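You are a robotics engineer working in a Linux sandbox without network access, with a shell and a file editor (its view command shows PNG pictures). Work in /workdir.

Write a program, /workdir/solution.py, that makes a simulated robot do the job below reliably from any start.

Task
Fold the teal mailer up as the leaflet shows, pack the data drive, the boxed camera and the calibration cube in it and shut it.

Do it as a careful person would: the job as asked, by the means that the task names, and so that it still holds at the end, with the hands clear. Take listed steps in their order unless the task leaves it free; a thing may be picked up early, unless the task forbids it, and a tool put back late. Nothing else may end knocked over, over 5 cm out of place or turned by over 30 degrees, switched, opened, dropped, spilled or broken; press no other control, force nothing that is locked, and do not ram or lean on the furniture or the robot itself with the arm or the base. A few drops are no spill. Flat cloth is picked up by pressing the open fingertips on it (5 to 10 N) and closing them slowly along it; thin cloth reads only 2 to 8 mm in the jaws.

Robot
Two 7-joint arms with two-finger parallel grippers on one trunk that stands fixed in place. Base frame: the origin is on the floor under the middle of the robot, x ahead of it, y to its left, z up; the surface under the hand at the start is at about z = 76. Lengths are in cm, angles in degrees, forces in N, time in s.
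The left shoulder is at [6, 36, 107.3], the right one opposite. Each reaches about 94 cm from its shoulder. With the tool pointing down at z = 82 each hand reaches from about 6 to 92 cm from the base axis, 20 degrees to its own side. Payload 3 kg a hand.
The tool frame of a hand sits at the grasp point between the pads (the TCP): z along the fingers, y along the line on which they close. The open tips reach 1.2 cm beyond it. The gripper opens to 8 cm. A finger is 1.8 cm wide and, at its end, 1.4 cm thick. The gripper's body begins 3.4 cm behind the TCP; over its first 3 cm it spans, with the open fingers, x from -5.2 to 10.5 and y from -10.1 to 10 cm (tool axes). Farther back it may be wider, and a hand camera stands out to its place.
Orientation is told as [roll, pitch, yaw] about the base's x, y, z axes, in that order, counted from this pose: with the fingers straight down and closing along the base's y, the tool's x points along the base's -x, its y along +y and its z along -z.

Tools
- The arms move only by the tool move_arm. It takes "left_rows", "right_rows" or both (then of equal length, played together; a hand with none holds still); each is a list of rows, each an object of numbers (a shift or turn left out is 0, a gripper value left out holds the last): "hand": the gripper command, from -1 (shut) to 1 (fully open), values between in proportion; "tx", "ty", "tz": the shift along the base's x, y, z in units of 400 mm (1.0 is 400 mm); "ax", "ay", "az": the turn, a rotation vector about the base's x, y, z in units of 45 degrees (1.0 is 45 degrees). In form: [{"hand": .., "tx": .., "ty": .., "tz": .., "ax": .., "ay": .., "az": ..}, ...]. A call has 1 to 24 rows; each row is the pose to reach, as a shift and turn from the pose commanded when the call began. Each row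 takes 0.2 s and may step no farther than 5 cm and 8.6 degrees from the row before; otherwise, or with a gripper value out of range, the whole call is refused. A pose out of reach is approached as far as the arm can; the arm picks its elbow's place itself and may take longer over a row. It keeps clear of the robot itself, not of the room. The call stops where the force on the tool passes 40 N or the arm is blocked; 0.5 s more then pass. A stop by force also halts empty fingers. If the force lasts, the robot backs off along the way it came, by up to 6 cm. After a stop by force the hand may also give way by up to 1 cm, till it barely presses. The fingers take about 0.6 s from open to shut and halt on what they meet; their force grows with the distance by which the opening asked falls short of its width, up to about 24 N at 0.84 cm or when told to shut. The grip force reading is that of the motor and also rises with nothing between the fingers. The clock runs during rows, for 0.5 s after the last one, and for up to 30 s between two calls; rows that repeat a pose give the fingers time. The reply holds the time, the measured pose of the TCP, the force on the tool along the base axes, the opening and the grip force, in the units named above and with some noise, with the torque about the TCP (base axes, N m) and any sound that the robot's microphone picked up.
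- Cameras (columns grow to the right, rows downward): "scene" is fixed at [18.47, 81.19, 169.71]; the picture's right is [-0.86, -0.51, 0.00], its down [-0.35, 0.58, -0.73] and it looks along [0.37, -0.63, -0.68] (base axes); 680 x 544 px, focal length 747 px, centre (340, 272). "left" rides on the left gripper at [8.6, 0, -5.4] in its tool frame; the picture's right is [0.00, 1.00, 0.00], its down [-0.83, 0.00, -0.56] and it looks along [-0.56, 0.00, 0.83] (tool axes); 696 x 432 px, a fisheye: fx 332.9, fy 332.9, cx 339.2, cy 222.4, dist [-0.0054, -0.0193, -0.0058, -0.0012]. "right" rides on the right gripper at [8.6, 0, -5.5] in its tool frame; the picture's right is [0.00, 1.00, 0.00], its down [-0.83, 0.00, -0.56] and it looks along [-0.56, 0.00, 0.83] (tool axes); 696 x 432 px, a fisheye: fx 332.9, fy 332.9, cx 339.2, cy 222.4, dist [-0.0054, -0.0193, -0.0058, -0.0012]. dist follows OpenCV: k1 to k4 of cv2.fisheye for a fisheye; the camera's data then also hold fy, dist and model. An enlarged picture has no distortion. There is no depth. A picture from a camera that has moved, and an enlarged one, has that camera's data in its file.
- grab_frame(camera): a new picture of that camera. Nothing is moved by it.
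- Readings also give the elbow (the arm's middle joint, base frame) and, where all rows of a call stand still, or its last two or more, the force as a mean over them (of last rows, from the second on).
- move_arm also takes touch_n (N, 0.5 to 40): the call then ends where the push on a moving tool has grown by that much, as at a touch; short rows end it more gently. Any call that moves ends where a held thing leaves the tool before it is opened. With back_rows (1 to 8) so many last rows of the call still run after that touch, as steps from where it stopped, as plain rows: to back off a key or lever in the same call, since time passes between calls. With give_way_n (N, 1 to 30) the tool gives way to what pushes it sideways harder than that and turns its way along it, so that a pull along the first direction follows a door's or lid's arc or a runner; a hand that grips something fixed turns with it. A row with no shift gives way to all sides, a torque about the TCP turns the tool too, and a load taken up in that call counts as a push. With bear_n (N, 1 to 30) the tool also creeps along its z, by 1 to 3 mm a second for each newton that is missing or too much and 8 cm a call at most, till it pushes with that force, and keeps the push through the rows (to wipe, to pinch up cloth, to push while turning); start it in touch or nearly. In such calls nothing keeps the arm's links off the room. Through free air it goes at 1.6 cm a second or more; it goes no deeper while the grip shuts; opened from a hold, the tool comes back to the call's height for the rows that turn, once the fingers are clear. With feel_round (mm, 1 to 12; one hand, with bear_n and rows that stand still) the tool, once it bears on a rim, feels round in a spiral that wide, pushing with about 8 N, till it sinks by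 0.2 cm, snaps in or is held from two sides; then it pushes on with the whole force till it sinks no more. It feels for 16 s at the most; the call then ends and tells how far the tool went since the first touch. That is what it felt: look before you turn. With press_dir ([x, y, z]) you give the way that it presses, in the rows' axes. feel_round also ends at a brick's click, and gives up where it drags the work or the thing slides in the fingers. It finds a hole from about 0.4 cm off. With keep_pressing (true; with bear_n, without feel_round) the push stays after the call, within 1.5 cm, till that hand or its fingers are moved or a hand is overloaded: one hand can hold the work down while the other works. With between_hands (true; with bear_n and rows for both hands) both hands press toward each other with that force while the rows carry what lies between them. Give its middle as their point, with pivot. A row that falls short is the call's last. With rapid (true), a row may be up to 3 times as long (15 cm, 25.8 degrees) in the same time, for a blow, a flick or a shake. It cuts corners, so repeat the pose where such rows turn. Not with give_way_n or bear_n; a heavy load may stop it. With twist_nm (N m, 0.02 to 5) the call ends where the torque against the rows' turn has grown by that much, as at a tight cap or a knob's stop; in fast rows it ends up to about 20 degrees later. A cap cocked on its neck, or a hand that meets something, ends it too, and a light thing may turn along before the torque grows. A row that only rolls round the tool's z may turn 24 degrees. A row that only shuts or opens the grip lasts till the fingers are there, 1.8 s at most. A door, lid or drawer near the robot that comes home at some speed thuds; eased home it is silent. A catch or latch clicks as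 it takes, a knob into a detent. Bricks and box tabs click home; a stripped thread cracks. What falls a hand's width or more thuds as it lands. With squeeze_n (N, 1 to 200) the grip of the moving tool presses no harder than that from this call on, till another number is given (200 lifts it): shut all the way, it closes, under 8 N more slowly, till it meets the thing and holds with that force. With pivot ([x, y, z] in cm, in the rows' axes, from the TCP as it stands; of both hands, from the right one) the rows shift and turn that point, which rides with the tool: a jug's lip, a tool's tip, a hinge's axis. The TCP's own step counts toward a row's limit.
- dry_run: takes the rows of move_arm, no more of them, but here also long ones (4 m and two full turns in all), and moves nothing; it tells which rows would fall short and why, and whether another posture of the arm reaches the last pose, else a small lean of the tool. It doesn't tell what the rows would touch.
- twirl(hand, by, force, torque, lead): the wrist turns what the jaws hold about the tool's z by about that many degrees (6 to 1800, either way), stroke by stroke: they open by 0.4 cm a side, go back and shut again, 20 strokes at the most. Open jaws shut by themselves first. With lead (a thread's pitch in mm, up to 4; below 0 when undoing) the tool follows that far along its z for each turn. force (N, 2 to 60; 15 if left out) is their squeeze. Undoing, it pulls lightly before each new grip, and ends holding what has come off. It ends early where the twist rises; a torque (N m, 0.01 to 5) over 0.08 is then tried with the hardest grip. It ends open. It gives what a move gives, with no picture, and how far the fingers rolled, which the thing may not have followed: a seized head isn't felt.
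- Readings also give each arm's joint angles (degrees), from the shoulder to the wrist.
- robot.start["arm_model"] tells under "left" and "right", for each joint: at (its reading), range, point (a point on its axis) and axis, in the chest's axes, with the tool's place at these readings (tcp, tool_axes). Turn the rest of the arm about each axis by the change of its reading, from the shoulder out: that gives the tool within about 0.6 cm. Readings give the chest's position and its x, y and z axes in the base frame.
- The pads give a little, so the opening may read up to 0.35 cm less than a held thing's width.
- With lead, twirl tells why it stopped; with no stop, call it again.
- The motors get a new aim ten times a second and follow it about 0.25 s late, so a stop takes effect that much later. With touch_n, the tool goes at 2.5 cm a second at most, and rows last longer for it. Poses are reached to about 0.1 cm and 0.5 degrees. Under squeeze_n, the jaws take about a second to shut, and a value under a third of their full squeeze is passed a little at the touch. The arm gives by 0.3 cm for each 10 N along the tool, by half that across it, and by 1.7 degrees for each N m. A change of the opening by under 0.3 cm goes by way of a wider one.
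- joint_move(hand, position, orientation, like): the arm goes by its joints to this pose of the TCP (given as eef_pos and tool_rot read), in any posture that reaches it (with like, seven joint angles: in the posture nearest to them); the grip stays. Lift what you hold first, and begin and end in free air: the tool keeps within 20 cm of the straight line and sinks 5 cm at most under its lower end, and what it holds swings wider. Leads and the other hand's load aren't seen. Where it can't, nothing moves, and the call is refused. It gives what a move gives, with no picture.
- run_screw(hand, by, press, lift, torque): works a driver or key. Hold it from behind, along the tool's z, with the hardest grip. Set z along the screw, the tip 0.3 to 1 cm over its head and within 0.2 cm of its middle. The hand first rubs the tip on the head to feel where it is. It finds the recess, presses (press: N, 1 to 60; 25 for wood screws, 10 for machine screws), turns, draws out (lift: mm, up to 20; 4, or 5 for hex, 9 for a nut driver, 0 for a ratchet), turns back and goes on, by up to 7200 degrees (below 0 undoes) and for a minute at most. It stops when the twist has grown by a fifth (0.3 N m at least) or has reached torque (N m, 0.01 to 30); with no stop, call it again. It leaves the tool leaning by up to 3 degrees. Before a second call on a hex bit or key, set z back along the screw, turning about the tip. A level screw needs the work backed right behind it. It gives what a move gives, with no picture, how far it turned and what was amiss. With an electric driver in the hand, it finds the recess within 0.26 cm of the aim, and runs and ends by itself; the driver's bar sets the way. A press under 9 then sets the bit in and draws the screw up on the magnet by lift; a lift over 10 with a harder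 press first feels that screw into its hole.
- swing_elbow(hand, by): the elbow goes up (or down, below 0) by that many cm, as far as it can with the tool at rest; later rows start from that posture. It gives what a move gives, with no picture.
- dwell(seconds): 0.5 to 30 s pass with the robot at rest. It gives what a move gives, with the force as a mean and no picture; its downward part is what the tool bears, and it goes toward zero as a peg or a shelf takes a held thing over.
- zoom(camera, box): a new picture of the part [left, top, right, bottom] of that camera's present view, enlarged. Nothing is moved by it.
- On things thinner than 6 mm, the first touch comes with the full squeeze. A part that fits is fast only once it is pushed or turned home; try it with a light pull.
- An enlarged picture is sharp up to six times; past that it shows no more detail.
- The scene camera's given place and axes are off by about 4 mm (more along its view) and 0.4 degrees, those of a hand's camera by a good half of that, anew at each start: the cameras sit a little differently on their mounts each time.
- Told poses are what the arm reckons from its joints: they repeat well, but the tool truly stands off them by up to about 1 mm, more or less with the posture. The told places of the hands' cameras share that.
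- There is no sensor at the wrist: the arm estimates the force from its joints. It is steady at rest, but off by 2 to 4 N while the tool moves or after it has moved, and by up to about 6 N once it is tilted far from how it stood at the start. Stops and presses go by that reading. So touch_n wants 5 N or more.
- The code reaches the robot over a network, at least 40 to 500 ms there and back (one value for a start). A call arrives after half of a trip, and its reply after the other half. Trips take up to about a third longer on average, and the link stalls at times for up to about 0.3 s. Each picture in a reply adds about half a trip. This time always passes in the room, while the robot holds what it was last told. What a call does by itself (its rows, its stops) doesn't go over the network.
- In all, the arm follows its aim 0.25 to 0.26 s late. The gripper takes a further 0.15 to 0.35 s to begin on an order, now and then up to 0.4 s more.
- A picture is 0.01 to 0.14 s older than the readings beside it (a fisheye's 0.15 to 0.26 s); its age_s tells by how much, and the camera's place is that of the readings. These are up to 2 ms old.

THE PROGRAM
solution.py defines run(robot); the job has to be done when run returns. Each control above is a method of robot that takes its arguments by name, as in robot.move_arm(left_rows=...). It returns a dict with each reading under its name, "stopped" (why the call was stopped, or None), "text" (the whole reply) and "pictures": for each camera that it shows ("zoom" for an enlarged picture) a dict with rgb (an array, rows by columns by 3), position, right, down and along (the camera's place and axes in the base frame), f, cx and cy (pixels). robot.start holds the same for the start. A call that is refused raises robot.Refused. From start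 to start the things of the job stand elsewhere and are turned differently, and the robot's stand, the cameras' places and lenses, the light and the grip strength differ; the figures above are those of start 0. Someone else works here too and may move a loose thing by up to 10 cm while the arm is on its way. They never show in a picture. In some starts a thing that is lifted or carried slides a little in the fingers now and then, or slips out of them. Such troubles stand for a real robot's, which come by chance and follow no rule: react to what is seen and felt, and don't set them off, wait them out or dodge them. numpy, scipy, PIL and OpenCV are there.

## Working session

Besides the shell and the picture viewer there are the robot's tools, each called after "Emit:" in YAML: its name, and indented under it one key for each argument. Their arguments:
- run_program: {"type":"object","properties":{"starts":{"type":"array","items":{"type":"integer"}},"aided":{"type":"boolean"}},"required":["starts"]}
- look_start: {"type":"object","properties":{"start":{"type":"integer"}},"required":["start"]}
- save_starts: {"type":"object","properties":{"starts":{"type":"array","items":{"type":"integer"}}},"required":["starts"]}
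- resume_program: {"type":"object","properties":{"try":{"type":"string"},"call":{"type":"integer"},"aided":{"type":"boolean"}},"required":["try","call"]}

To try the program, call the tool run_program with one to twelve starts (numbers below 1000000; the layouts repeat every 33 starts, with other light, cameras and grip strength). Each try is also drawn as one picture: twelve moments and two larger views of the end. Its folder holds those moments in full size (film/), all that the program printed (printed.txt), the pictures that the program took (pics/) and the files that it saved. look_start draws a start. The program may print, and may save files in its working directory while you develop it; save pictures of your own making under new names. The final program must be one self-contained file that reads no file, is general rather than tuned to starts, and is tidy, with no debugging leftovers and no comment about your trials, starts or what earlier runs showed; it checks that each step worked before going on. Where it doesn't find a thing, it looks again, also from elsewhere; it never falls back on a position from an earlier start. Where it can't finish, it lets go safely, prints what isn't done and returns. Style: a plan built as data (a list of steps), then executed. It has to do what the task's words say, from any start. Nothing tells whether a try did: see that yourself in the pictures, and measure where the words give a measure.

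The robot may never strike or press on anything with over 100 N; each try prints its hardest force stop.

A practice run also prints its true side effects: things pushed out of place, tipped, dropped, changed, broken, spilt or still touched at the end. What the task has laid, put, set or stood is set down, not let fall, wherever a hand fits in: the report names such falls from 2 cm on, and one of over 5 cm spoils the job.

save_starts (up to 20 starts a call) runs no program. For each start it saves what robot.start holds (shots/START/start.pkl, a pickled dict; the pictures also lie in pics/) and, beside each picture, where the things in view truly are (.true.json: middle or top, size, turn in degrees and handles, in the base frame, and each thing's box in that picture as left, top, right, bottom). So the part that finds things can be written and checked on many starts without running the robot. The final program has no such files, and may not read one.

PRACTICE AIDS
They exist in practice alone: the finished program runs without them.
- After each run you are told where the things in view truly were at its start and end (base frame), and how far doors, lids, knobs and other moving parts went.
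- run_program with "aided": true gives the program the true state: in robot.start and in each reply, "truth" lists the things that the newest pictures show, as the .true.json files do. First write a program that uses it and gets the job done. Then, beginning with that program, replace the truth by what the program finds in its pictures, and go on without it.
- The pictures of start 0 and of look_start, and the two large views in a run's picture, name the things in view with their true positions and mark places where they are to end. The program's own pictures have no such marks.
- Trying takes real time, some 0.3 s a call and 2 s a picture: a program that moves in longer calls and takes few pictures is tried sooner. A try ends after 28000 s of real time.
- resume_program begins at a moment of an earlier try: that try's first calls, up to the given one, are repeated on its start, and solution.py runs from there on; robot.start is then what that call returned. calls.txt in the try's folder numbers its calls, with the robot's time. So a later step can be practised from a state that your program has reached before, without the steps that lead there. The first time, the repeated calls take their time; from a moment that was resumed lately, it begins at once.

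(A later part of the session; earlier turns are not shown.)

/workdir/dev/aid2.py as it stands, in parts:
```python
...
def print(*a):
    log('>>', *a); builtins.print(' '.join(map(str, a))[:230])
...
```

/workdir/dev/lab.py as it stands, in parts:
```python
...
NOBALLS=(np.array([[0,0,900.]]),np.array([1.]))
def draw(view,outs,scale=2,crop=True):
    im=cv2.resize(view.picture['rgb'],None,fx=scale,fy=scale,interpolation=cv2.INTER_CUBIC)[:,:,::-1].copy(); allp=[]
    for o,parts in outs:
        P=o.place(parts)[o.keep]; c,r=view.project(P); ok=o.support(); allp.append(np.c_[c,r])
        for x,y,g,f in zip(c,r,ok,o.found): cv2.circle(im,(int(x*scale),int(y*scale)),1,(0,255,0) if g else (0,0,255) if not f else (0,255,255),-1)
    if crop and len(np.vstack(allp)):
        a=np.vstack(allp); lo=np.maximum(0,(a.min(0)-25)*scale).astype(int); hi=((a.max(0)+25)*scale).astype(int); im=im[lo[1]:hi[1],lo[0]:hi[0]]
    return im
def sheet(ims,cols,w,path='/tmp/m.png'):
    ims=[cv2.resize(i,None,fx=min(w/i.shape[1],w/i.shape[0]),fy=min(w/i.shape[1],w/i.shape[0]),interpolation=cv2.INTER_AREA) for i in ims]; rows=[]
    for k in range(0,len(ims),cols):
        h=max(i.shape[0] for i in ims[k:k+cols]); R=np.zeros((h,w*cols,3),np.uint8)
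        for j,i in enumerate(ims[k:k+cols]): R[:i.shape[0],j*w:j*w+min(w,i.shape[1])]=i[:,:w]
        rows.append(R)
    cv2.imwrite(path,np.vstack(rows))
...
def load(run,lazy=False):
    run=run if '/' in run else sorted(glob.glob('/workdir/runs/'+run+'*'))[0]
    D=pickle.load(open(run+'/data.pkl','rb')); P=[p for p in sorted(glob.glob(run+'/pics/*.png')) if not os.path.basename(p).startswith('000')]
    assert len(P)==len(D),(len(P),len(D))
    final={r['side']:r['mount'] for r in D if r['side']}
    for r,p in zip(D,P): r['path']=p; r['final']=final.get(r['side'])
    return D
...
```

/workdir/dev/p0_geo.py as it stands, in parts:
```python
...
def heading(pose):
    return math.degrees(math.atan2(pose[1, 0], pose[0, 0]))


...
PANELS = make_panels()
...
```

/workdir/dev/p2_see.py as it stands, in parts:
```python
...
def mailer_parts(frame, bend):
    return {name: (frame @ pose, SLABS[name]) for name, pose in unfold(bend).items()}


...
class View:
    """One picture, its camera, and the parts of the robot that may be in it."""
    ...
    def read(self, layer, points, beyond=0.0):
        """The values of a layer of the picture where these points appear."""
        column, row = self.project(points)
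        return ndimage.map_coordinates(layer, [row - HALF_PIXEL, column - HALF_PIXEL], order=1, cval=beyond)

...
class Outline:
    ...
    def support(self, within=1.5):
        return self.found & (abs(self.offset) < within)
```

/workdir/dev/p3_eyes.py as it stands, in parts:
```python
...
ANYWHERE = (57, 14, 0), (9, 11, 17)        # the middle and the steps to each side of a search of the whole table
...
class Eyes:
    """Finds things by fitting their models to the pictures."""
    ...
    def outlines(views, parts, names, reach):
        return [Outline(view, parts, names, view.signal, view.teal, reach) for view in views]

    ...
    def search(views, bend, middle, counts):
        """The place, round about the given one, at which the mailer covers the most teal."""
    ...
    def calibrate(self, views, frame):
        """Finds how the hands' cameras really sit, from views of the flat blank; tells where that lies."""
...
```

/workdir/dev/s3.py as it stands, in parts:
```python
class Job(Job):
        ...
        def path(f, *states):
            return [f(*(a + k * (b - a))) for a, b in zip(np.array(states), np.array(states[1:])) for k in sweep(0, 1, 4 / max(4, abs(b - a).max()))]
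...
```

Emit:
run_program:
  starts: [20,21,22,23,24,25,26,27]
  aided: false

```text
start 20: the program ran to its end; ended at 811 s after 352 calls; force stops 0; side effects: none; picture: runs/068_start20/film.png
truly, at the start (base frame, cm): teal mailer middle [56.1, 10.7, 76.1], turned -95.0 degrees; data drive middle [59.5, -36.1, 77.3], turned -159.0 degrees; teal mailer inside top [56.5, 10.6, 76.3], turned -95.0 degrees; boxed camera middle [62.7, -42.9, 77.7], turned -152.0 degrees; calibration cube middle [56.6, -29.7, 77.8], turned -143.0 degrees; teal mailer front wall middle [47.6, 11.4, 76.1], turned to 0.0 degrees (shut 90.0, open 0.0); post tray middle [59.5, -36.1, 76.6], turned -155.0 degrees; teal mailer right front ear middle [46.7, -0.1, 76.1], turned to -0.0 degrees (shut 90.0, open 0.0); teal mailer right outer wall middle [55.1, -1.5, 76.1], turned to -0.0 degrees (shut 90.0, open 0.0); teal mailer left front ear middle [48.6, 22.8, 76.1], turned to -0.0 degrees (shut 90.0, open 0.0); teal mailer back wall middle [64.6, 10.0, 76.1], turned to -0.0 degrees (shut 90.0, open 0.0); teal mailer left outer wall middle [57.0, 22.9, 76.1], turned to -0.0 degrees (shut 90.0, open 0.0); teal mailer right wall top middle [54.8, -4.8, 76.1], turned to 0.0 degrees (shut 90.0, open 0.0); teal mailer right back ear middle [63.5, -1.5, 76.1], turned to 0.0 degrees (shut 90.0, open 0.0); teal mailer left wall top middle [57.3, 26.1, 76.1], turned to 0.0 degrees (shut 90.0, open 0.0); teal mailer right inner wall middle [54.6, -7.9, 76.1], turned to 0.0 degrees (shut 90.0, open 0.0)
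truly, at the end (base frame, cm): teal mailer right wall top middle [53.7, 0.0, 82.0], turned to 82.2 degrees (shut 90.0, open 0.0); teal mailer left wall top middle [53.7, 18.0, 82.0], turned to 86.6 degrees (shut 90.0, open 0.0); teal mailer lid middle [53.7, 9.0, 81.7], turned to 91.1 degrees (shut 90.0, open 0.0); teal mailer right lid wing middle [53.7, 0.9, 79.6], turned to 91.8 degrees (shut 90.0, open 0.0); teal mailer left lid wing middle [53.7, 17.2, 79.6], turned to 90.7 degrees (shut 90.0, open 0.0); teal mailer right inner wall middle [53.7, 0.4, 79.2], turned to 97.1 degrees (shut 90.0, open 0.0); teal mailer left inner wall middle [53.7, 17.7, 79.1], turned to 92.7 degrees (shut 90.0, open 0.0); teal mailer right outer wall middle [53.7, -0.3, 79.1], turned to 89.6 degrees (shut 90.0, open 0.0); teal mailer left outer wall middle [53.7, 18.4, 79.1], turned to 89.5 degrees (shut 90.0, open 0.0); teal mailer back wall middle [59.3, 9.0, 79.1], turned to 91.3 degrees (shut 90.0, open 0.0); teal mailer tuck flap middle [48.3, 9.0, 78.9], turned to 88.4 degrees (shut 90.0, open 0.0); teal mailer front wall middle [47.9, 9.0, 79.0], turned to 86.8 degrees (shut 90.0, open 0.0)
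truly, parts that move: teal mailer front wall turns from 90 (shut) to 0 (open) degrees: 0 at the start, 0 to 144.2 on the way, 86.8 at the end; teal mailer right front ear turns from 90 (shut) to 0 (open) degrees: -0 at the start, -17.1 to 159.5 on the way, 89.5 at the end; teal mailer right outer wall turns from 90 (shut) to 0 (open) degrees: -0 at the start, -0.1 to 90.5 on the way, 89.6 at the end; teal mailer left front ear turns from 90 (shut) to 0 (open) degrees: -0 at the start, -17.1 to 161.4 on the way, 89.8 at the end; teal mailer back wall turns from 90 (shut) to 0 (open) degrees: -0 at the start, -0 to 148.1 on the way, 91.3 at the end; teal mailer left outer wall turns from 90 (shut) to 0 (open) degrees: -0 at the start, -0 to 90.6 on the way, 89.5 at the end; teal mailer right wall top turns from 90 (shut) to 0 (open) degrees: 0 at the start, -0.4 to 82.8 on the way, 82.2 at the end; teal mailer right back ear turns from 90 (shut) to 0 (open) degrees: 0 at the start, -27.8 to 153.8 on the way, 89.5 at the end
The mailer is folded, packed and shut.

start 21: the program ran to its end; ended at 144 s after 112 calls; force stops 0; side effects: none; picture: runs/068_start21/film.png
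truly, at the start (base frame, cm): teal mailer middle [64.0, 31.9, 76.1], turned -56.0 degrees; data drive middle [62.9, -11.3, 77.3], turned -166.0 degrees; teal mailer inside top [64.3, 32.2, 76.3], turned -56.0 degrees; boxed camera middle [65.2, -18.4, 77.7], turned -159.0 degrees; calibration cube middle [60.7, -4.6, 77.8], turned -150.0 degrees; teal mailer front wall middle [56.9, 27.2, 76.1], turned to 0.0 degrees (shut 90.0, open 0.0); teal mailer left front ear middle [50.6, 36.7, 76.1], turned to -0.0 degrees (shut 90.0, open 0.0); post tray middle [62.9, -11.3, 76.6], turned -162.0 degrees; teal mailer right front ear middle [63.5, 17.7, 76.1], turned to -0.0 degrees (shut 90.0, open 0.0); teal mailer left outer wall middle [57.1, 42.1, 76.1], turned to -0.0 degrees (shut 90.0, open 0.0); teal mailer left wall top middle [55.3, 44.8, 76.1], turned to 0.0 degrees (shut 90.0, open 0.0); teal mailer right outer wall middle [70.9, 21.8, 76.1], turned to -0.0 degrees (shut 90.0, open 0.0); teal mailer left inner wall middle [53.5, 47.4, 76.1], turned to 0.0 degrees (shut 90.0, open 0.0); teal mailer back wall middle [71.1, 36.7, 76.1], turned to -0.0 degrees (shut 90.0, open 0.0); teal mailer right wall top middle [72.7, 19.1, 76.1], turned to 0.0 degrees (shut 90.0, open 0.0); teal mailer left back ear middle [64.5, 46.2, 76.1], turned to 0.0 degrees (shut 90.0, open 0.0)
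truly, at the end (base frame, cm): teal mailer middle [64.0, 31.9, 76.1], turned -56.0 degrees; data drive middle [62.9, -11.3, 77.3], turned -166.0 degrees; teal mailer inside top [64.3, 32.2, 76.3], turned -56.0 degrees; boxed camera middle [65.2, -18.4, 77.7], turned -159.0 degrees; calibration cube middle [60.7, -4.6, 77.8], turned -150.0 degrees; teal mailer right inner wall middle [74.5, 16.5, 76.1], turned to 0.0 degrees (shut 90.0, open 0.0); teal mailer left front ear middle [50.6, 36.7, 76.1], turned to -0.0 degrees (shut 90.0, open 0.0); teal mailer right wall top middle [72.7, 19.1, 76.1], turned to 0.0 degrees (shut 90.0, open 0.0); teal mailer right front ear middle [63.5, 17.7, 76.1], turned to -0.0 degrees (shut 90.0, open 0.0); teal mailer right outer wall middle [70.9, 21.8, 76.1], turned to -0.0 degrees (shut 90.0, open 0.0); teal mailer front wall middle [56.9, 27.2, 76.1], turned to 0.0 degrees (shut 90.0, open 0.0); post tray middle [62.9, -11.3, 76.6], turned -162.0 degrees; teal mailer left outer wall middle [57.1, 42.1, 76.1], turned to -0.0 degrees (shut 90.0, open 0.0); teal mailer left wall top middle [55.3, 44.8, 76.1], turned to 0.0 degrees (shut 90.0, open 0.0); teal mailer left inner wall middle [53.5, 47.4, 76.1], turned to 0.0 degrees (shut 90.0, open 0.0); teal mailer right back ear middle [77.4, 27.1, 76.1], turned to 0.0 degrees (shut 90.0, open 0.0)
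truly, parts that move: teal mailer front wall turns from 90 (shut) to 0 (open) degrees: 0 at the start, 0 to 0 on the way, 0 at the end; teal mailer left front ear turns from 90 (shut) to 0 (open) degrees: -0 at the start, -0 to -0 on the way, -0 at the end; teal mailer right front ear turns from 90 (shut) to 0 (open) degrees: -0 at the start, -0 to -0 on the way, -0 at the end; teal mailer left outer wall turns from 90 (shut) to 0 (open) degrees: -0 at the start, -0 to -0 on the way, -0 at the end; teal mailer left wall top turns from 90 (shut) to 0 (open) degrees: 0 at the start, 0 to 0 on the way, 0 at the end; teal mailer right outer wall turns from 90 (shut) to 0 (open) degrees: -0 at the start, -0 to -0 on the way, -0 at the end; teal mailer left inner wall turns from 90 (shut) to 0 (open) degrees: 0 at the start, 0 to 0 on the way, 0 at the end; teal mailer back wall turns from 90 (shut) to 0 (open) degrees: -0 at the start, -0 to -0 on the way, -0 at the end
find the blank: right hand out of reach, approached as far as the arm can: row 1 (row 1: the arm is stretched; short by 2.1 cm and 7.0 degrees)
find the blank: right hand out of reach, approached as far as the arm can: row 1 (row 1: the arm is stretched; short by 2.1 cm and 7.0 degrees)
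find the blank: right hand out of reach, approached as far as the arm can: row 1 (row 1: the arm is stretched; short by 2.1 cm and 6.0 degrees)
find the blank: right hand out of reach, approached as far as the arm can: row 1 (row 1: the arm is stretched; short by 2.0 cm and 5.0 degrees)
Not done: find the blank; break the creases of the front and back walls; stand the front wall up; stand the back wall up; fold the right back ear in; fold the right front ear in; fold the left back ear in; fold the left front ear in; bring the back wall upright; fold the left side wall over and lock it; fold the right side wall over and lock it; set the box handy for packing; pack the data drive; pack the boxed camera; pack the calibration cube; fold the left wing in; fold the right wing in; bend the tuck; shut the lid with the tuck inside

start 22: the program ran to its end; ended at 662 s after 284 calls; force stops 0; side effects: none; picture: runs/068_start22/film.png
truly, at the start (base frame, cm): teal mailer middle [45.3, 26.3, 76.1], turned -105.0 degrees; data drive middle [58.6, -3.6, 77.3], turned -89.0 degrees; teal mailer inside top [45.7, 26.2, 76.3], turned -105.0 degrees; boxed camera middle [66.1, -3.0, 77.7], turned -82.0 degrees; calibration cube middle [51.6, -4.2, 77.8], turned -73.0 degrees; teal mailer left outer wall middle [48.6, 38.1, 76.1], turned to -0.0 degrees (shut 90.0, open 0.0); teal mailer front wall middle [37.1, 28.5, 76.1], turned to 0.0 degrees (shut 90.0, open 0.0); teal mailer left front ear middle [40.3, 39.6, 76.1], turned to -0.0 degrees (shut 90.0, open 0.0); teal mailer left wall top middle [49.5, 41.2, 76.1], turned to 0.0 degrees (shut 90.0, open 0.0); teal mailer left back ear middle [56.5, 35.1, 76.1], turned to 0.0 degrees (shut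 90.0, open 0.0); teal mailer back wall middle [53.6, 24.0, 76.1], turned to -0.0 degrees (shut 90.0, open 0.0); teal mailer left inner wall middle [50.3, 44.3, 76.1], turned to 0.0 degrees (shut 90.0, open 0.0); toy eggplant middle [72.2, -19.7, 77.6], turned -81.0 degrees; post tray middle [58.6, -3.6, 76.6], turned -85.0 degrees; teal mailer right outer wall middle [42.1, 14.5, 76.1], turned to -0.0 degrees (shut 90.0, open 0.0); teal mailer right front ear middle [34.2, 17.4, 76.1], turned to -0.0 degrees (shut 90.0, open 0.0)
truly, at the end (base frame, cm): teal mailer middle [51.0, 23.0, 76.1], turned -90.0 degrees; data drive middle [56.1, -1.5, 77.3], turned -90.0 degrees; teal mailer inside top [51.4, 23.0, 76.3], turned -90.0 degrees; boxed camera middle [66.1, -3.0, 77.7], turned -82.0 degrees; calibration cube middle [50.6, -4.3, 77.8], turned -68.0 degrees; teal mailer tuck flap middle [57.9, 23.0, 95.4], turned to 0.8 degrees (shut 90.0, open 0.0); teal mailer right lid wing middle [57.4, 12.7, 87.5], turned to 0.1 degrees (shut 90.0, open 0.0); teal mailer left lid wing middle [57.4, 33.4, 87.5], turned to 0.7 degrees (shut 90.0, open 0.0); teal mailer lid middle [57.4, 23.0, 87.4], turned to 0.5 degrees (shut 90.0, open 0.0); teal mailer right wall top middle [51.0, 14.0, 82.0], turned to 83.9 degrees (shut 90.0, open 0.0); teal mailer left wall top middle [51.0, 32.0, 82.0], turned to 81.6 degrees (shut 90.0, open 0.0); teal mailer right back ear middle [54.4, 14.0, 79.1], turned to 89.5 degrees (shut 90.0, open 0.0); teal mailer left back ear middle [54.3, 32.0, 79.1], turned to 89.5 degrees (shut 90.0, open 0.0); teal mailer right inner wall middle [51.0, 14.4, 79.2], turned to 95.3 degrees (shut 90.0, open 0.0); teal mailer left inner wall middle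 [51.0, 31.7, 79.2], turned to 97.6 degrees (shut 90.0, open 0.0); teal mailer right outer wall middle [51.0, 13.7, 79.1], turned to 89.5 degrees (shut 90.0, open 0.0)
truly, parts that move: teal mailer left outer wall turns from 90 (shut) to 0 (open) degrees: -0 at the start, -0 to 90.6 on the way, 89.5 at the end; teal mailer front wall turns from 90 (shut) to 0 (open) degrees: 0 at the start, 0 to 142.3 on the way, 88.7 at the end; teal mailer left front ear turns from 90 (shut) to 0 (open) degrees: -0 at the start, -12.3 to 160.7 on the way, 89.5 at the end; teal mailer left wall top turns from 90 (shut) to 0 (open) degrees: 0 at the start, -0.4 to 82.5 on the way, 81.6 at the end; teal mailer left back ear turns from 90 (shut) to 0 (open) degrees: 0 at the start, -13.4 to 159.1 on the way, 89.5 at the end; teal mailer back wall turns from 90 (shut) to 0 (open) degrees: -0 at the start, -0 to 148.2 on the way, 86 at the end; teal mailer left inner wall turns from 90 (shut) to 0 (open) degrees: 0 at the start, 0 to 107.7 on the way, 97.6 at the end; teal mailer right outer wall turns from 90 (shut) to 0 (open) degrees: -0 at the start, -0 to 90.5 on the way, 89.5 at the end
pack the data drive: a finger met something beside the data drive
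pack the data drive: a finger met something beside the data drive
pack the data drive: a finger met something beside the data drive
pack the data drive: a finger met something beside the data drive
Not done: pack the data drive; pack the boxed camera; pack the calibration cube; fold the left wing in; fold the right wing in; bend the tuck; shut the lid with the tuck inside

start 23: the program ran to its end; ended at 777 s after 354 calls; force stops 0; side effects: none; picture: runs/068_start23/film.png
truly, at the start (base frame, cm): teal mailer middle [48.2, 8.5, 76.1], turned -120.0 degrees; data drive middle [52.2, -28.6, 77.3], turned -156.0 degrees; teal mailer inside top [48.6, 8.3, 76.3], turned -120.0 degrees; boxed camera middle [55.7, -35.2, 77.7], turned -149.0 degrees; calibration cube middle [48.9, -22.5, 77.8], turned -140.0 degrees; post tray middle [52.2, -28.6, 76.6], turned -152.0 degrees; teal mailer back wall middle [55.6, 4.2, 76.1], turned to -0.0 degrees (shut 90.0, open 0.0); teal mailer left outer wall middle [54.4, 19.1, 76.1], turned to -0.0 degrees (shut 90.0, open 0.0); teal mailer left back ear middle [61.3, 14.1, 76.1], turned to 0.0 degrees (shut 90.0, open 0.0); toy eggplant middle [72.2, -34.7, 77.6], turned -81.0 degrees; teal mailer front wall middle [40.9, 12.8, 76.1], turned to 0.0 degrees (shut 90.0, open 0.0); teal mailer left wall top middle [56.1, 21.9, 76.1], turned to 0.0 degrees (shut 90.0, open 0.0); teal mailer lid middle [62.8, -0.1, 76.1], turned to -0.0 degrees (shut 90.0, open 0.0); teal mailer left front ear middle [46.8, 22.7, 76.1], turned to -0.0 degrees (shut 90.0, open 0.0); teal mailer left lid wing middle [68.1, 8.8, 76.1], turned to 0.0 degrees (shut 90.0, open 0.0); teal mailer right back ear middle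 [49.6, -5.7, 76.1], turned to 0.0 degrees (shut 90.0, open 0.0)
truly, at the end (base frame, cm): teal mailer right wall top middle [49.4, 3.8, 82.0], turned to 83.7 degrees (shut 90.0, open 0.0); teal mailer left wall top middle [49.5, 21.8, 82.0], turned to 84.2 degrees (shut 90.0, open 0.0); teal mailer lid middle [49.5, 12.8, 81.7], turned to 91.1 degrees (shut 90.0, open 0.0); teal mailer right lid wing middle [49.4, 4.6, 79.6], turned to 90.6 degrees (shut 90.0, open 0.0); teal mailer left lid wing middle [49.5, 21.0, 79.6], turned to 91.0 degrees (shut 90.0, open 0.0); teal mailer right inner wall middle [49.4, 4.2, 79.2], turned to 95.6 degrees (shut 90.0, open 0.0); teal mailer right outer wall middle [49.3, 3.5, 79.1], turned to 89.5 degrees (shut 90.0, open 0.0); teal mailer left inner wall middle [49.5, 21.5, 79.2], turned to 95.1 degrees (shut 90.0, open 0.0); teal mailer left outer wall middle [49.5, 22.2, 79.1], turned to 89.6 degrees (shut 90.0, open 0.0); teal mailer back wall middle [55.0, 12.8, 79.1], turned to 91.3 degrees (shut 90.0, open 0.0); teal mailer front wall middle [43.7, 12.9, 79.0], turned to 88.2 degrees (shut 90.0, open 0.0)
truly, parts that move: teal mailer back wall turns from 90 (shut) to 0 (open) degrees: -0 at the start, -0 to 148 on the way, 91.3 at the end; teal mailer left outer wall turns from 90 (shut) to 0 (open) degrees: -0 at the start, -0 to 90.6 on the way, 89.6 at the end; teal mailer left back ear turns from 90 (shut) to 0 (open) degrees: 0 at the start, -13.2 to 160.8 on the way, 89.7 at the end; teal mailer front wall turns from 90 (shut) to 0 (open) degrees: 0 at the start, 0 to 146.6 on the way, 88.2 at the end; teal mailer left wall top turns from 90 (shut) to 0 (open) degrees: 0 at the start, -0.4 to 84.2 on the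 way, 84.2 at the end; teal mailer lid turns from 90 (shut) to 0 (open) degrees: -0 at the start, -2.6 to 91.1 on the way, 91.1 at the end; teal mailer left front ear turns from 90 (shut) to 0 (open) degrees: -0 at the start, -23.6 to 161.3 on the way, 89.7 at the end; teal mailer left lid wing turns from 90 (shut) to 0 (open) degrees: 0 at the start, 0 to 161 on the way, 91 at the end
The mailer is folded, packed and shut.

start 24: the program ran to its end; ended at 799 s after 363 calls; force stops 0; side effects: none; picture: runs/068_start24/film.png
truly, at the start (base frame, cm): teal mailer middle [62.3, 14.2, 76.1], turned -75.0 degrees; data drive middle [69.1, -28.9, 77.3], turned 122.0 degrees; teal mailer inside top [62.7, 14.3, 76.3], turned -75.0 degrees; boxed camera middle [63.1, -33.4, 77.7], turned 129.0 degrees; calibration cube middle [74.7, -24.8, 77.8], turned 138.0 degrees; teal mailer left front ear middle [51.2, 23.0, 76.1], turned to -0.0 degrees (shut 90.0, open 0.0); teal mailer front wall middle [54.1, 11.9, 76.1], turned to 0.0 degrees (shut 90.0, open 0.0); teal mailer left outer wall middle [59.1, 26.0, 76.1], turned to -0.0 degrees (shut 90.0, open 0.0); teal mailer left wall top middle [58.3, 29.1, 76.1], turned to 0.0 degrees (shut 90.0, open 0.0); teal mailer left inner wall middle [57.4, 32.2, 76.1], turned to 0.0 degrees (shut 90.0, open 0.0); teal mailer left back ear middle [67.4, 27.4, 76.1], turned to 0.0 degrees (shut 90.0, open 0.0); teal mailer back wall middle [70.6, 16.4, 76.1], turned to -0.0 degrees (shut 90.0, open 0.0); teal mailer right front ear middle [57.2, 0.9, 76.1], turned to -0.0 degrees (shut 90.0, open 0.0); post tray middle [69.1, -28.9, 76.6], turned 126.0 degrees; teal mailer right outer wall middle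 [65.5, 2.3, 76.1], turned to -0.0 degrees (shut 90.0, open 0.0); teal mailer right wall top middle [66.4, -0.8, 76.1], turned to 0.0 degrees (shut 90.0, open 0.0)
truly, at the end (base frame, cm): teal mailer right wall top middle [56.6, -1.2, 82.0], turned to 83.0 degrees (shut 90.0, open 0.0); teal mailer left wall top middle [56.6, 16.8, 82.0], turned to 84.0 degrees (shut 90.0, open 0.0); teal mailer lid middle [56.6, 7.8, 81.8], turned to 90.3 degrees (shut 90.0, open 0.0); teal mailer right lid wing middle [56.6, -0.4, 79.7], turned to 90.6 degrees (shut 90.0, open 0.0); teal mailer left lid wing middle [56.5, 16.0, 79.7], turned to 90.6 degrees (shut 90.0, open 0.0); teal mailer right inner wall middle [56.6, -0.8, 79.2], turned to 96.3 degrees (shut 90.0, open 0.0); teal mailer right outer wall middle [56.6, -1.6, 79.1], turned to 89.6 degrees (shut 90.0, open 0.0); teal mailer left inner wall middle [56.6, 16.4, 79.2], turned to 95.2 degrees (shut 90.0, open 0.0); teal mailer left outer wall middle [56.6, 17.1, 79.1], turned to 89.6 degrees (shut 90.0, open 0.0); teal mailer back wall middle [62.2, 7.8, 79.1], turned to 91.3 degrees (shut 90.0, open 0.0); teal mailer tuck flap middle [51.2, 7.8, 79.1], turned to 89.2 degrees (shut 90.0, open 0.0); teal mailer front wall middle [50.8, 7.8, 79.0], turned to 88.0 degrees (shut 90.0, open 0.0)
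truly, parts that move: teal mailer left front ear turns from 90 (shut) to 0 (open) degrees: -0 at the start, -16.5 to 160.1 on the way, 89.8 at the end; teal mailer front wall turns from 90 (shut) to 0 (open) degrees: 0 at the start, 0 to 143.9 on the way, 88 at the end; teal mailer left outer wall turns from 90 (shut) to 0 (open) degrees: -0 at the start, -0.6 to 90.6 on the way, 89.6 at the end; teal mailer left wall top turns from 90 (shut) to 0 (open) degrees: 0 at the start, -0.4 to 84.1 on the way, 84 at the end; teal mailer left inner wall turns from 90 (shut) to 0 (open) degrees: 0 at the start, 0 to 110.6 on the way, 95.2 at the end; teal mailer left back ear turns from 90 (shut) to 0 (open) degrees: 0 at the start, -12.6 to 159.1 on the way, 89.9 at the end; teal mailer back wall turns from 90 (shut) to 0 (open) degrees: -0 at the start, -0 to 147.3 on the way, 91.3 at the end; teal mailer right front ear turns from 90 (shut) to 0 (open) degrees: -0 at the start, -16.5 to 162.5 on the way, 89.5 at the end
The mailer is folded, packed and shut.

start 25: the program ran to its end; ended at 794 s after 349 calls; force stops 0; side effects: none; picture: runs/068_start25/film.png
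truly, at the start (base frame, cm): teal mailer middle [52.8, 12.7, 76.1], turned -126.0 degrees; data drive middle [60.4, -23.1, 77.3], turned 170.0 degrees; teal mailer inside top [53.1, 12.4, 76.3], turned -126.0 degrees; boxed camera middle [59.7, -30.6, 77.7], turned 177.0 degrees; calibration cube middle [61.2, -16.1, 77.8], turned -174.0 degrees; teal mailer left outer wall middle [59.9, 22.6, 76.1], turned to -0.0 degrees (shut 90.0, open 0.0); teal mailer back wall middle [59.7, 7.7, 76.1], turned to -0.0 degrees (shut 90.0, open 0.0); teal mailer left back ear middle [66.3, 17.1, 76.1], turned to 0.0 degrees (shut 90.0, open 0.0); teal mailer front wall middle [45.8, 17.6, 76.1], turned to 0.0 degrees (shut 90.0, open 0.0); teal mailer left wall top middle [61.8, 25.3, 76.1], turned to 0.0 degrees (shut 90.0, open 0.0); teal mailer left front ear middle [52.6, 26.9, 76.1], turned to -0.0 degrees (shut 90.0, open 0.0); teal mailer left inner wall middle [63.6, 27.9, 76.1], turned to 0.0 degrees (shut 90.0, open 0.0); post tray middle [60.4, -23.1, 76.6], turned 174.0 degrees; teal mailer lid middle [66.6, 2.8, 76.1], turned to -0.0 degrees (shut 90.0, open 0.0); teal mailer left lid wing middle [72.6, 11.2, 76.1], turned to 0.0 degrees (shut 90.0, open 0.0); teal mailer right outer wall middle [45.6, 2.7, 76.1], turned to -0.0 degrees (shut 90.0, open 0.0)
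truly, at the end (base frame, cm): teal mailer right wall top middle [53.3, 2.5, 82.0], turned to 84.1 degrees (shut 90.0, open 0.0); teal mailer left wall top middle [53.7, 20.6, 82.0], turned to 83.4 degrees (shut 90.0, open 0.0); teal mailer lid middle [53.5, 11.6, 81.7], turned to 91.1 degrees (shut 90.0, open 0.0); teal mailer right lid wing middle [53.4, 3.4, 79.6], turned to 90.5 degrees (shut 90.0, open 0.0); teal mailer left lid wing middle [53.7, 19.7, 79.6], turned to 90.6 degrees (shut 90.0, open 0.0); teal mailer right inner wall middle [53.3, 2.9, 79.2], turned to 95.1 degrees (shut 90.0, open 0.0); teal mailer left inner wall middle [53.7, 20.2, 79.2], turned to 95.8 degrees (shut 90.0, open 0.0); teal mailer left outer wall middle [53.7, 20.9, 79.1], turned to 89.5 degrees (shut 90.0, open 0.0); teal mailer right outer wall middle [53.3, 2.2, 79.1], turned to 89.5 degrees (shut 90.0, open 0.0); teal mailer back wall middle [59.1, 11.4, 79.1], turned to 91.3 degrees (shut 90.0, open 0.0); teal mailer tuck flap middle [48.1, 11.7, 78.9], turned to 88.4 degrees (shut 90.0, open 0.0); teal mailer front wall middle [47.8, 11.7, 79.0], turned to 87.7 degrees (shut 90.0, open 0.0); post tray middle [60.4, -23.1, 76.6], turned 174.0 degrees
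truly, parts that move: teal mailer left outer wall turns from 90 (shut) to 0 (open) degrees: -0 at the start, -0 to 90.6 on the way, 89.5 at the end; teal mailer back wall turns from 90 (shut) to 0 (open) degrees: -0 at the start, -0 to 147.9 on the way, 91.3 at the end; teal mailer left back ear turns from 90 (shut) to 0 (open) degrees: 0 at the start, -13.1 to 159 on the way, 89.5 at the end; teal mailer front wall turns from 90 (shut) to 0 (open) degrees: 0 at the start, -0.5 to 145.9 on the way, 87.7 at the end; teal mailer left wall top turns from 90 (shut) to 0 (open) degrees: 0 at the start, -0.4 to 83.5 on the way, 83.4 at the end; teal mailer left front ear turns from 90 (shut) to 0 (open) degrees: -0 at the start, -21.6 to 160.4 on the way, 89.6 at the end; teal mailer left inner wall turns from 90 (shut) to 0 (open) degrees: 0 at the start, 0 to 109.5 on the way, 95.8 at the end; teal mailer lid turns from 90 (shut) to 0 (open) degrees: -0 at the start, -1.8 to 91.1 on the way, 91.1 at the end
The mailer is folded, packed and shut.

start 26: the program ran to its end; ended at 849 s after 406 calls; force stops 0; side effects: none; picture: runs/068_start26/film.png
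truly, at the start (base frame, cm): teal mailer middle [58.4, 5.3, 76.1], turned -105.0 degrees; data drive middle [64.3, -27.1, 77.3], turned 20.0 degrees; teal mailer inside top [58.8, 5.2, 76.3], turned -105.0 degrees; boxed camera middle [61.3, -20.2, 77.7], turned 27.0 degrees; calibration cube middle [67.1, -33.5, 77.8], turned 36.0 degrees; teal mailer left outer wall middle [61.7, 17.1, 76.1], turned to -0.0 degrees (shut 90.0, open 0.0); teal mailer left wall top middle [62.5, 20.2, 76.1], turned to 0.0 degrees (shut 90.0, open 0.0); teal mailer left front ear middle [53.4, 18.6, 76.1], turned to -0.0 degrees (shut 90.0, open 0.0); teal mailer left inner wall middle [63.4, 23.3, 76.1], turned to 0.0 degrees (shut 90.0, open 0.0); teal mailer left back ear middle [69.6, 14.1, 76.1], turned to 0.0 degrees (shut 90.0, open 0.0); teal mailer front wall middle [50.2, 7.5, 76.1], turned to 0.0 degrees (shut 90.0, open 0.0); teal mailer back wall middle [66.7, 3.0, 76.1], turned to -0.0 degrees (shut 90.0, open 0.0); teal mailer left lid wing middle [77.6, 10.7, 76.1], turned to 0.0 degrees (shut 90.0, open 0.0); teal mailer right inner wall middle [53.4, -12.7, 76.1], turned to 0.0 degrees (shut 90.0, open 0.0); teal mailer lid middle [74.7, 0.7, 76.1], turned to -0.0 degrees (shut 90.0, open 0.0); teal mailer right front ear middle [47.2, -3.6, 76.1], turned to -0.0 degrees (shut 90.0, open 0.0)
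truly, at the end (base frame, cm): teal mailer right wall top middle [53.4, 0.0, 82.0], turned to 84.6 degrees (shut 90.0, open 0.0); teal mailer left wall top middle [53.8, 18.0, 82.0], turned to 83.0 degrees (shut 90.0, open 0.0); teal mailer lid middle [53.6, 9.0, 81.7], turned to 91.1 degrees (shut 90.0, open 0.0); teal mailer right lid wing middle [53.5, 0.8, 79.6], turned to 90.8 degrees (shut 90.0, open 0.0); teal mailer left lid wing middle [53.8, 17.2, 79.6], turned to 90.6 degrees (shut 90.0, open 0.0); teal mailer right inner wall middle [53.4, 0.4, 79.2], turned to 94.7 degrees (shut 90.0, open 0.0); teal mailer right outer wall middle [53.4, -0.4, 79.1], turned to 89.5 degrees (shut 90.0, open 0.0); teal mailer left inner wall middle [53.8, 17.6, 79.2], turned to 96.3 degrees (shut 90.0, open 0.0); teal mailer left outer wall middle [53.8, 18.3, 79.1], turned to 89.6 degrees (shut 90.0, open 0.0); teal mailer back wall middle [59.2, 8.9, 79.1], turned to 91.3 degrees (shut 90.0, open 0.0); teal mailer tuck flap middle [48.2, 9.1, 78.9], turned to 88.4 degrees (shut 90.0, open 0.0); teal mailer front wall middle [47.9, 9.1, 79.0], turned to 88.2 degrees (shut 90.0, open 0.0)
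truly, parts that move: teal mailer left outer wall turns from 90 (shut) to 0 (open) degrees: -0 at the start, -0 to 90.6 on the way, 89.6 at the end; teal mailer left wall top turns from 90 (shut) to 0 (open) degrees: 0 at the start, -0.4 to 83 on the way, 83 at the end; teal mailer left front ear turns from 90 (shut) to 0 (open) degrees: -0 at the start, -23.7 to 162 on the way, 89.5 at the end; teal mailer left inner wall turns from 90 (shut) to 0 (open) degrees: 0 at the start, 0 to 109.3 on the way, 96.3 at the end; teal mailer left back ear turns from 90 (shut) to 0 (open) degrees: 0 at the start, -12.7 to 159.3 on the way, 89.5 at the end; teal mailer front wall turns from 90 (shut) to 0 (open) degrees: 0 at the start, 0 to 146.6 on the way, 88.2 at the end; teal mailer back wall turns from 90 (shut) to 0 (open) degrees: -0 at the start, -0 to 147.4 on the way, 91.3 at the end; teal mailer left lid wing turns from 90 (shut) to 0 (open) degrees: 0 at the start, 0 to 159.8 on the way, 90.6 at the end
pack the data drive: stopped in row 10 (right hand): the held thing left the tool; the commanded pose is now the measured one
pack the data drive: a finger met something beside the data drive
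pack the data drive: stopped in row 10 (right hand): the held thing left the tool; the commanded pose is now the measured one
The mailer is folded, packed and shut.

start 27: the program ran to its end; ended at 114 s after 60 calls; force stops 0; side effects: none; picture: runs/068_start27/film.png
truly, at the start (base frame, cm): teal mailer middle [52.3, 6.0, 76.1], turned -109.0 degrees; data drive middle [52.9, -28.5, 77.3], turned 118.0 degrees; teal mailer inside top [52.7, 5.9, 76.3], turned -109.0 degrees; boxed camera middle [46.5, -32.5, 77.7], turned 125.0 degrees; calibration cube middle [58.8, -24.7, 77.8], turned 134.0 degrees; teal mailer front wall middle [44.3, 8.9, 76.1], turned to 0.0 degrees (shut 90.0, open 0.0); post tray middle [52.9, -28.5, 76.6], turned 122.0 degrees; teal mailer right front ear middle [40.6, -2.0, 76.1], turned to -0.0 degrees (shut 90.0, open 0.0); teal mailer right outer wall middle [48.2, -5.5, 76.1], turned to -0.0 degrees (shut 90.0, open 0.0); teal mailer back wall middle [60.4, 3.2, 76.1], turned to -0.0 degrees (shut 90.0, open 0.0); teal mailer left front ear middle [48.2, 19.7, 76.1], turned to -0.0 degrees (shut 90.0, open 0.0); teal mailer left outer wall middle [56.4, 17.6, 76.1], turned to -0.0 degrees (shut 90.0, open 0.0); teal mailer right wall top middle [47.2, -8.6, 76.1], turned to 0.0 degrees (shut 90.0, open 0.0); teal mailer right back ear middle [56.4, -7.6, 76.1], turned to 0.0 degrees (shut 90.0, open 0.0); teal mailer right inner wall middle [46.1, -11.6, 76.1], turned to 0.0 degrees (shut 90.0, open 0.0); teal mailer left wall top middle [57.5, 20.6, 76.1], turned to 0.0 degrees (shut 90.0, open 0.0)
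truly, at the end (base frame, cm): teal mailer middle [52.3, 6.0, 76.1], turned -109.0 degrees; data drive middle [52.9, -28.5, 77.3], turned 118.0 degrees; teal mailer inside top [52.7, 5.9, 76.3], turned -109.0 degrees; boxed camera middle [46.5, -32.5, 77.7], turned 125.0 degrees; calibration cube middle [58.8, -24.7, 77.8], turned 134.0 degrees; teal mailer left outer wall middle [56.4, 17.6, 76.1], turned to -0.0 degrees (shut 90.0, open 0.0); teal mailer right outer wall middle [48.2, -5.5, 76.1], turned to -0.0 degrees (shut 90.0, open 0.0); teal mailer left wall top middle [57.5, 20.6, 76.1], turned to 0.0 degrees (shut 90.0, open 0.0); teal mailer right wall top middle [47.2, -8.6, 76.1], turned to 0.0 degrees (shut 90.0, open 0.0); teal mailer left back ear middle [64.1, 14.1, 76.1], turned to 0.0 degrees (shut 90.0, open 0.0); teal mailer right back ear middle [56.4, -7.6, 76.1], turned to 0.0 degrees (shut 90.0, open 0.0); teal mailer right inner wall middle [46.1, -11.6, 76.1], turned to 0.0 degrees (shut 90.0, open 0.0); teal mailer left inner wall middle [58.6, 23.6, 76.1], turned to 0.0 degrees (shut 90.0, open 0.0); teal mailer right front ear middle [40.6, -2.0, 76.1], turned to -0.0 degrees (shut 90.0, open 0.0); teal mailer left front ear middle [48.2, 19.7, 76.1], turned to -0.0 degrees (shut 90.0, open 0.0); teal mailer back wall middle [60.4, 3.2, 76.1], turned to -0.0 degrees (shut 90.0, open 0.0)
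truly, parts that move: teal mailer front wall turns from 90 (shut) to 0 (open) degrees: 0 at the start, 0 to 0 on the way, 0 at the end; teal mailer right front ear turns from 90 (shut) to 0 (open) degrees: -0 at the start, -0 to -0 on the way, -0 at the end; teal mailer right outer wall turns from 90 (shut) to 0 (open) degrees: -0 at the start, -0 to -0 on the way, -0 at the end; teal mailer back wall turns from 90 (shut) to 0 (open) degrees: -0 at the start, -0 to -0 on the way, -0 at the end; teal mailer left front ear turns from 90 (shut) to 0 (open) degrees: -0 at the start, -0 to -0 on the way, -0 at the end; teal mailer left outer wall turns from 90 (shut) to 0 (open) degrees: -0 at the start, -0 to -0 on the way, -0 at the end; teal mailer right wall top turns from 90 (shut) to 0 (open) degrees: 0 at the start, 0 to 0 on the way, 0 at the end; teal mailer right back ear turns from 90 (shut) to 0 (open) degrees: 0 at the start, 0 to 0 on the way, 0 at the end
find the blank: the blank was not found
find the blank: the blank was not found
find the blank: the blank was not found
find the blank: the blank was not found
Not done: find the blank; break the creases of the front and back walls; stand the front wall up; stand the back wall up; fold the right back ear in; fold the right front ear in; fold the left back ear in; fold the left front ear in; bring the back wall upright; fold the left side wall over and lock it; fold the right side wall over and lock it; set the box handy for packing; pack the data drive; pack the boxed camera; pack the calibration cube; fold the left wing in; fold the right wing in; bend the tuck; shut the lid with the tuck inside
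```

```bash
cd /workdir/dev; ls ../runs/068_start27/pics | head -24 | tr '\n' ' '; python - <<'E'
exec(open('/workdir/dev/lab.py').read())
P=[p for p in sorted(glob.glob('/workdir/runs/068_start27/pics/*.png')) if not os.path.basename(p).startswith('000')]
sheet([cv2.imread(p) for p in [P[2]]+P[3:7]+[P[0]]],3,560)
E
```

```text
000_left.json 000_left.png 000_right.json 000_right.png 000_scene.json 000_scene.png 002_left.json 002_left.png 003_right.json 003_right.png 004_scene.json 004_scene.png 008_left.json 008_left.png 013_right.json 013_right.png 017_left.json 017_left.png 018_right.json 018_right.png 021_left.json 021_left.png 022_right.json 022_right.png 
```

View /tmp/m.png

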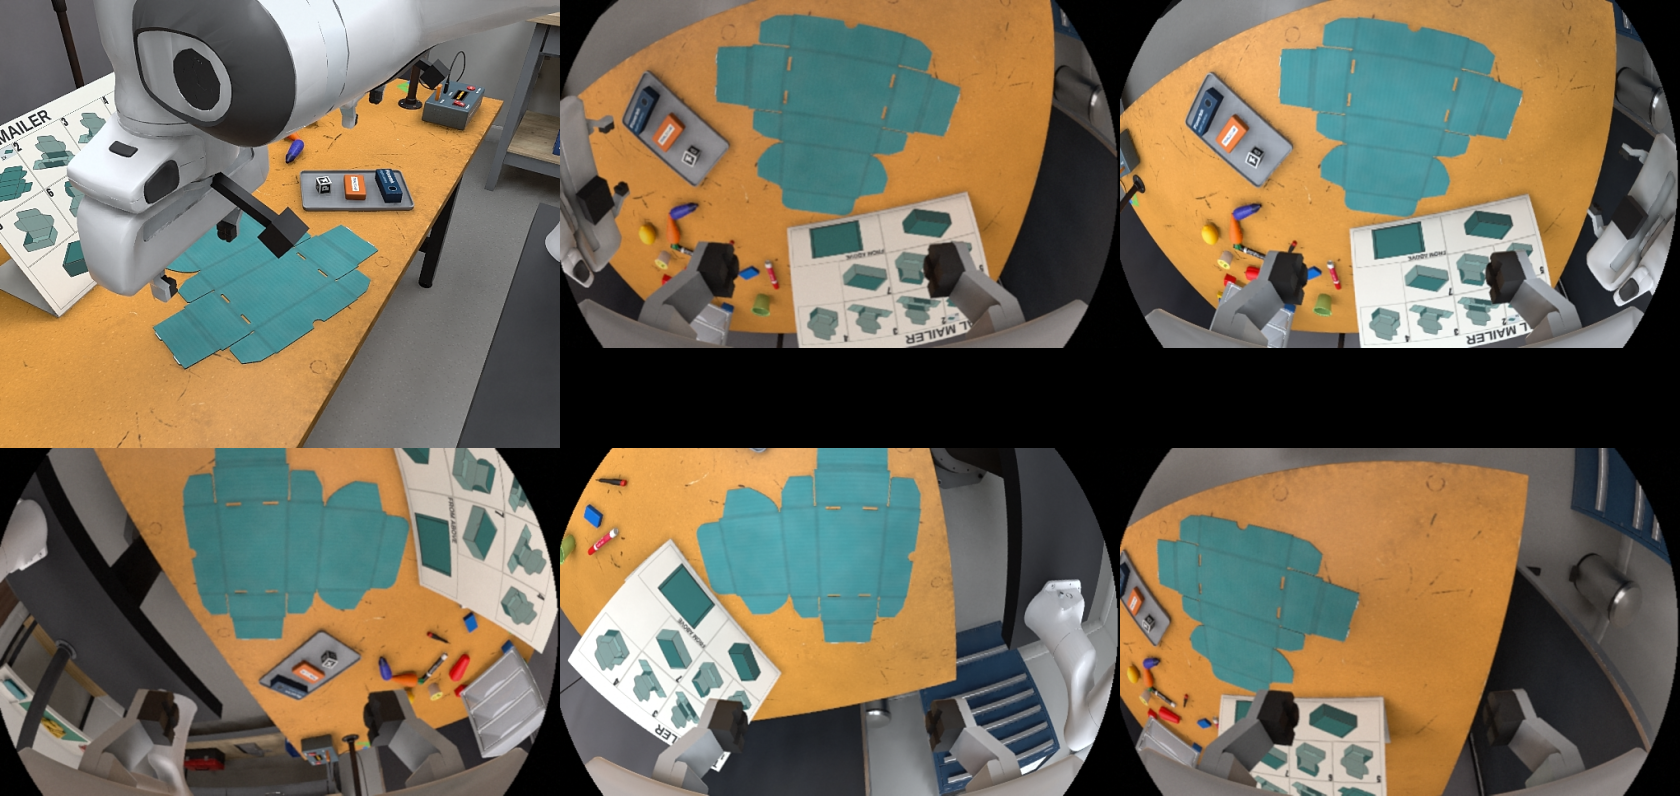

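```bash
cd /workdir/dev; export OMP_NUM_THREADS=1; cat ../runs/068_start27/pics/008_left.json | head -c 700; echo; cat >> lab.py <<'E'
def raw(run):
    run=sorted(glob.glob('/workdir/runs/'+run))[0]; V=[]
    for p in sorted(glob.glob(run+'/pics/*.png')):
        if os.path.basename(p).startswith('000'): continue
        V.append(p)
    return V
def rview(p):
    c=json.load(open(p[:-4]+'.json')); c=c.get('camera',c) if isinstance(c.get('camera'),dict) else c
    v=View({**c,'rgb':cv2.imread(p)[:,:,::-1].copy()},NOBALLS,1 if 'left' in p[-9:] else -1 if 'right' in p[-10:] else None); return v
E
cat > /tmp/s27.py <<'E'
exec(open('/workdir/dev/lab.py').read())
P=raw(sys.argv[1]); E=Eyes(None,None); V=[rview(p) for p in P[:7]]
F=E.search(V[:3],{},*ANYWHERE); print(F[:2,3],heading(F))
V=V[3:]; F=E.search(V,{},*ANYWHERE); print(F[:2,3],heading(F)); F=E.calibrate(V,F); print(F[:2,3],heading(F),E.mounts,[round(E.support([v],F,{}),2) for v in V])
parts=mailer_parts(F,{}); sheet([draw(v,[(E.outlines([v],parts,PANELS,3)[0],parts)],3) for v in V],2,700)
E
python /tmp/s27.py 068_start27
```

```text
{"position": [40.53, 6.96, 120.02], "right": [0.1731, 0.9849, -0.0011], "down": [0.8138, -0.1424, 0.5635], "along": [0.5549, -0.0983, -0.8261], "f": 332.9, "cx": 339.2, "cy": 222.4, "fy": 332.9, "dist": [-0.0054, -0.0193, -0.0058, -0.0012], "model": "fisheye", "age_s": 0.21}
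[52.4  6. ] -19.999999999999996
[60.  -0.6] 109.0
[60.82 -1.46] 109.79386465171592 {1: array([ 0.13,  0.09,  0.37, -0.02,  0.01,  0.01]), -1: array([-0.15, -0.38,  0.12,  0.06, -0.03, -0.01])} [np.float64(0.07), np.float64(0.07), np.float64(0.08), np.float64(0.08)]
```

```bash
cd /workdir/dev; python - <<'E'
exec(open('/workdir/dev/lab.py').read())
P=[p for p in raw('068_start22') if 'right' in p[-10:]]
k=[i for i,p in enumerate(P) if json.load(open(p[:-4]+'.json'))['position'][2]<97 and json.load(open(p[:-4]+'.json'))['position'][1]<0]
print([(os.path.basename(p),json.load(open(p[:-4]+'.json'))['position']) for p in P[-16:]])
sheet([cv2.imread(p) for p in P[-14:-10]+P[-3:-1]],3,560)
E
grep -n "" ../runs/068_start21/calls.txt | sed -n 1,30p | cut -c1-60 | tr '\n' ';'
```

```text
[('179_right.png', [44.74, 10.43, 93.45]), ('206_right.png', [55.45, 5.23, 118.01]), ('239_right.png', [55.43, 5.16, 118.09]), ('257_right.png', [54.06, 2.18, 118.14]), ('260_right.png', [45.56, -22.11, 112.13]), ('264_right.png', [58.82, -12.75, 92.62]), ('275_right.png', [53.98, 2.25, 118.04]), ('278_right.png', [44.07, -3.67, 112.0]), ('282_right.png', [56.17, -10.67, 92.44]), ('293_right.png', [53.98, 2.26, 118.05]), ('296_right.png', [41.56, -1.6, 111.99]), ('300_right.png', [56.22, -10.61, 92.48]), ('311_right.png', [53.93, 2.16, 117.97]), ('314_right.png', [41.56, -1.62, 112.0]), ('317_right.png', [56.21, -10.66, 92.5]), ('329_right.png', [54.03, 2.25, 118.02])]
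1:1 2.1 s move_arm;2:2 2.5 s grab_frame;3:3 3.0 s grab_frame;4:4 3.6 s grab_frame;5:5 8.5 s move_arm;6:6 9.6 s move_arm;7:7 10.6 s move_arm;8:8 11.7 s move_arm;9:9 12.7 s move_arm;10:10 13.8 s move_arm;11:11 14.8 s move_arm;12:12 15.9 s move_arm;13:13 17.0 s move_arm;14:14 18.1 s move_arm;15:15 19.1 s move_arm;16:16 20.2 s move_arm;17:17 21.3 s move_arm;18:18 22.7 s move_arm;19:19 23.7 s move_arm;20:20 24.8 s move_arm;21:21 25.8 s move_arm;22:22 26.9 s move_arm;23:23 28.0 s move_arm;24:24 29.1 s move_arm;25:25 30.1 s move_arm;26:26 31.2 s move_arm;27:27 32.3 s move_arm;28:28 34.6 s move_arm;29:29 38.8 s move_arm;30:30 39.1 s grab_frame;
```

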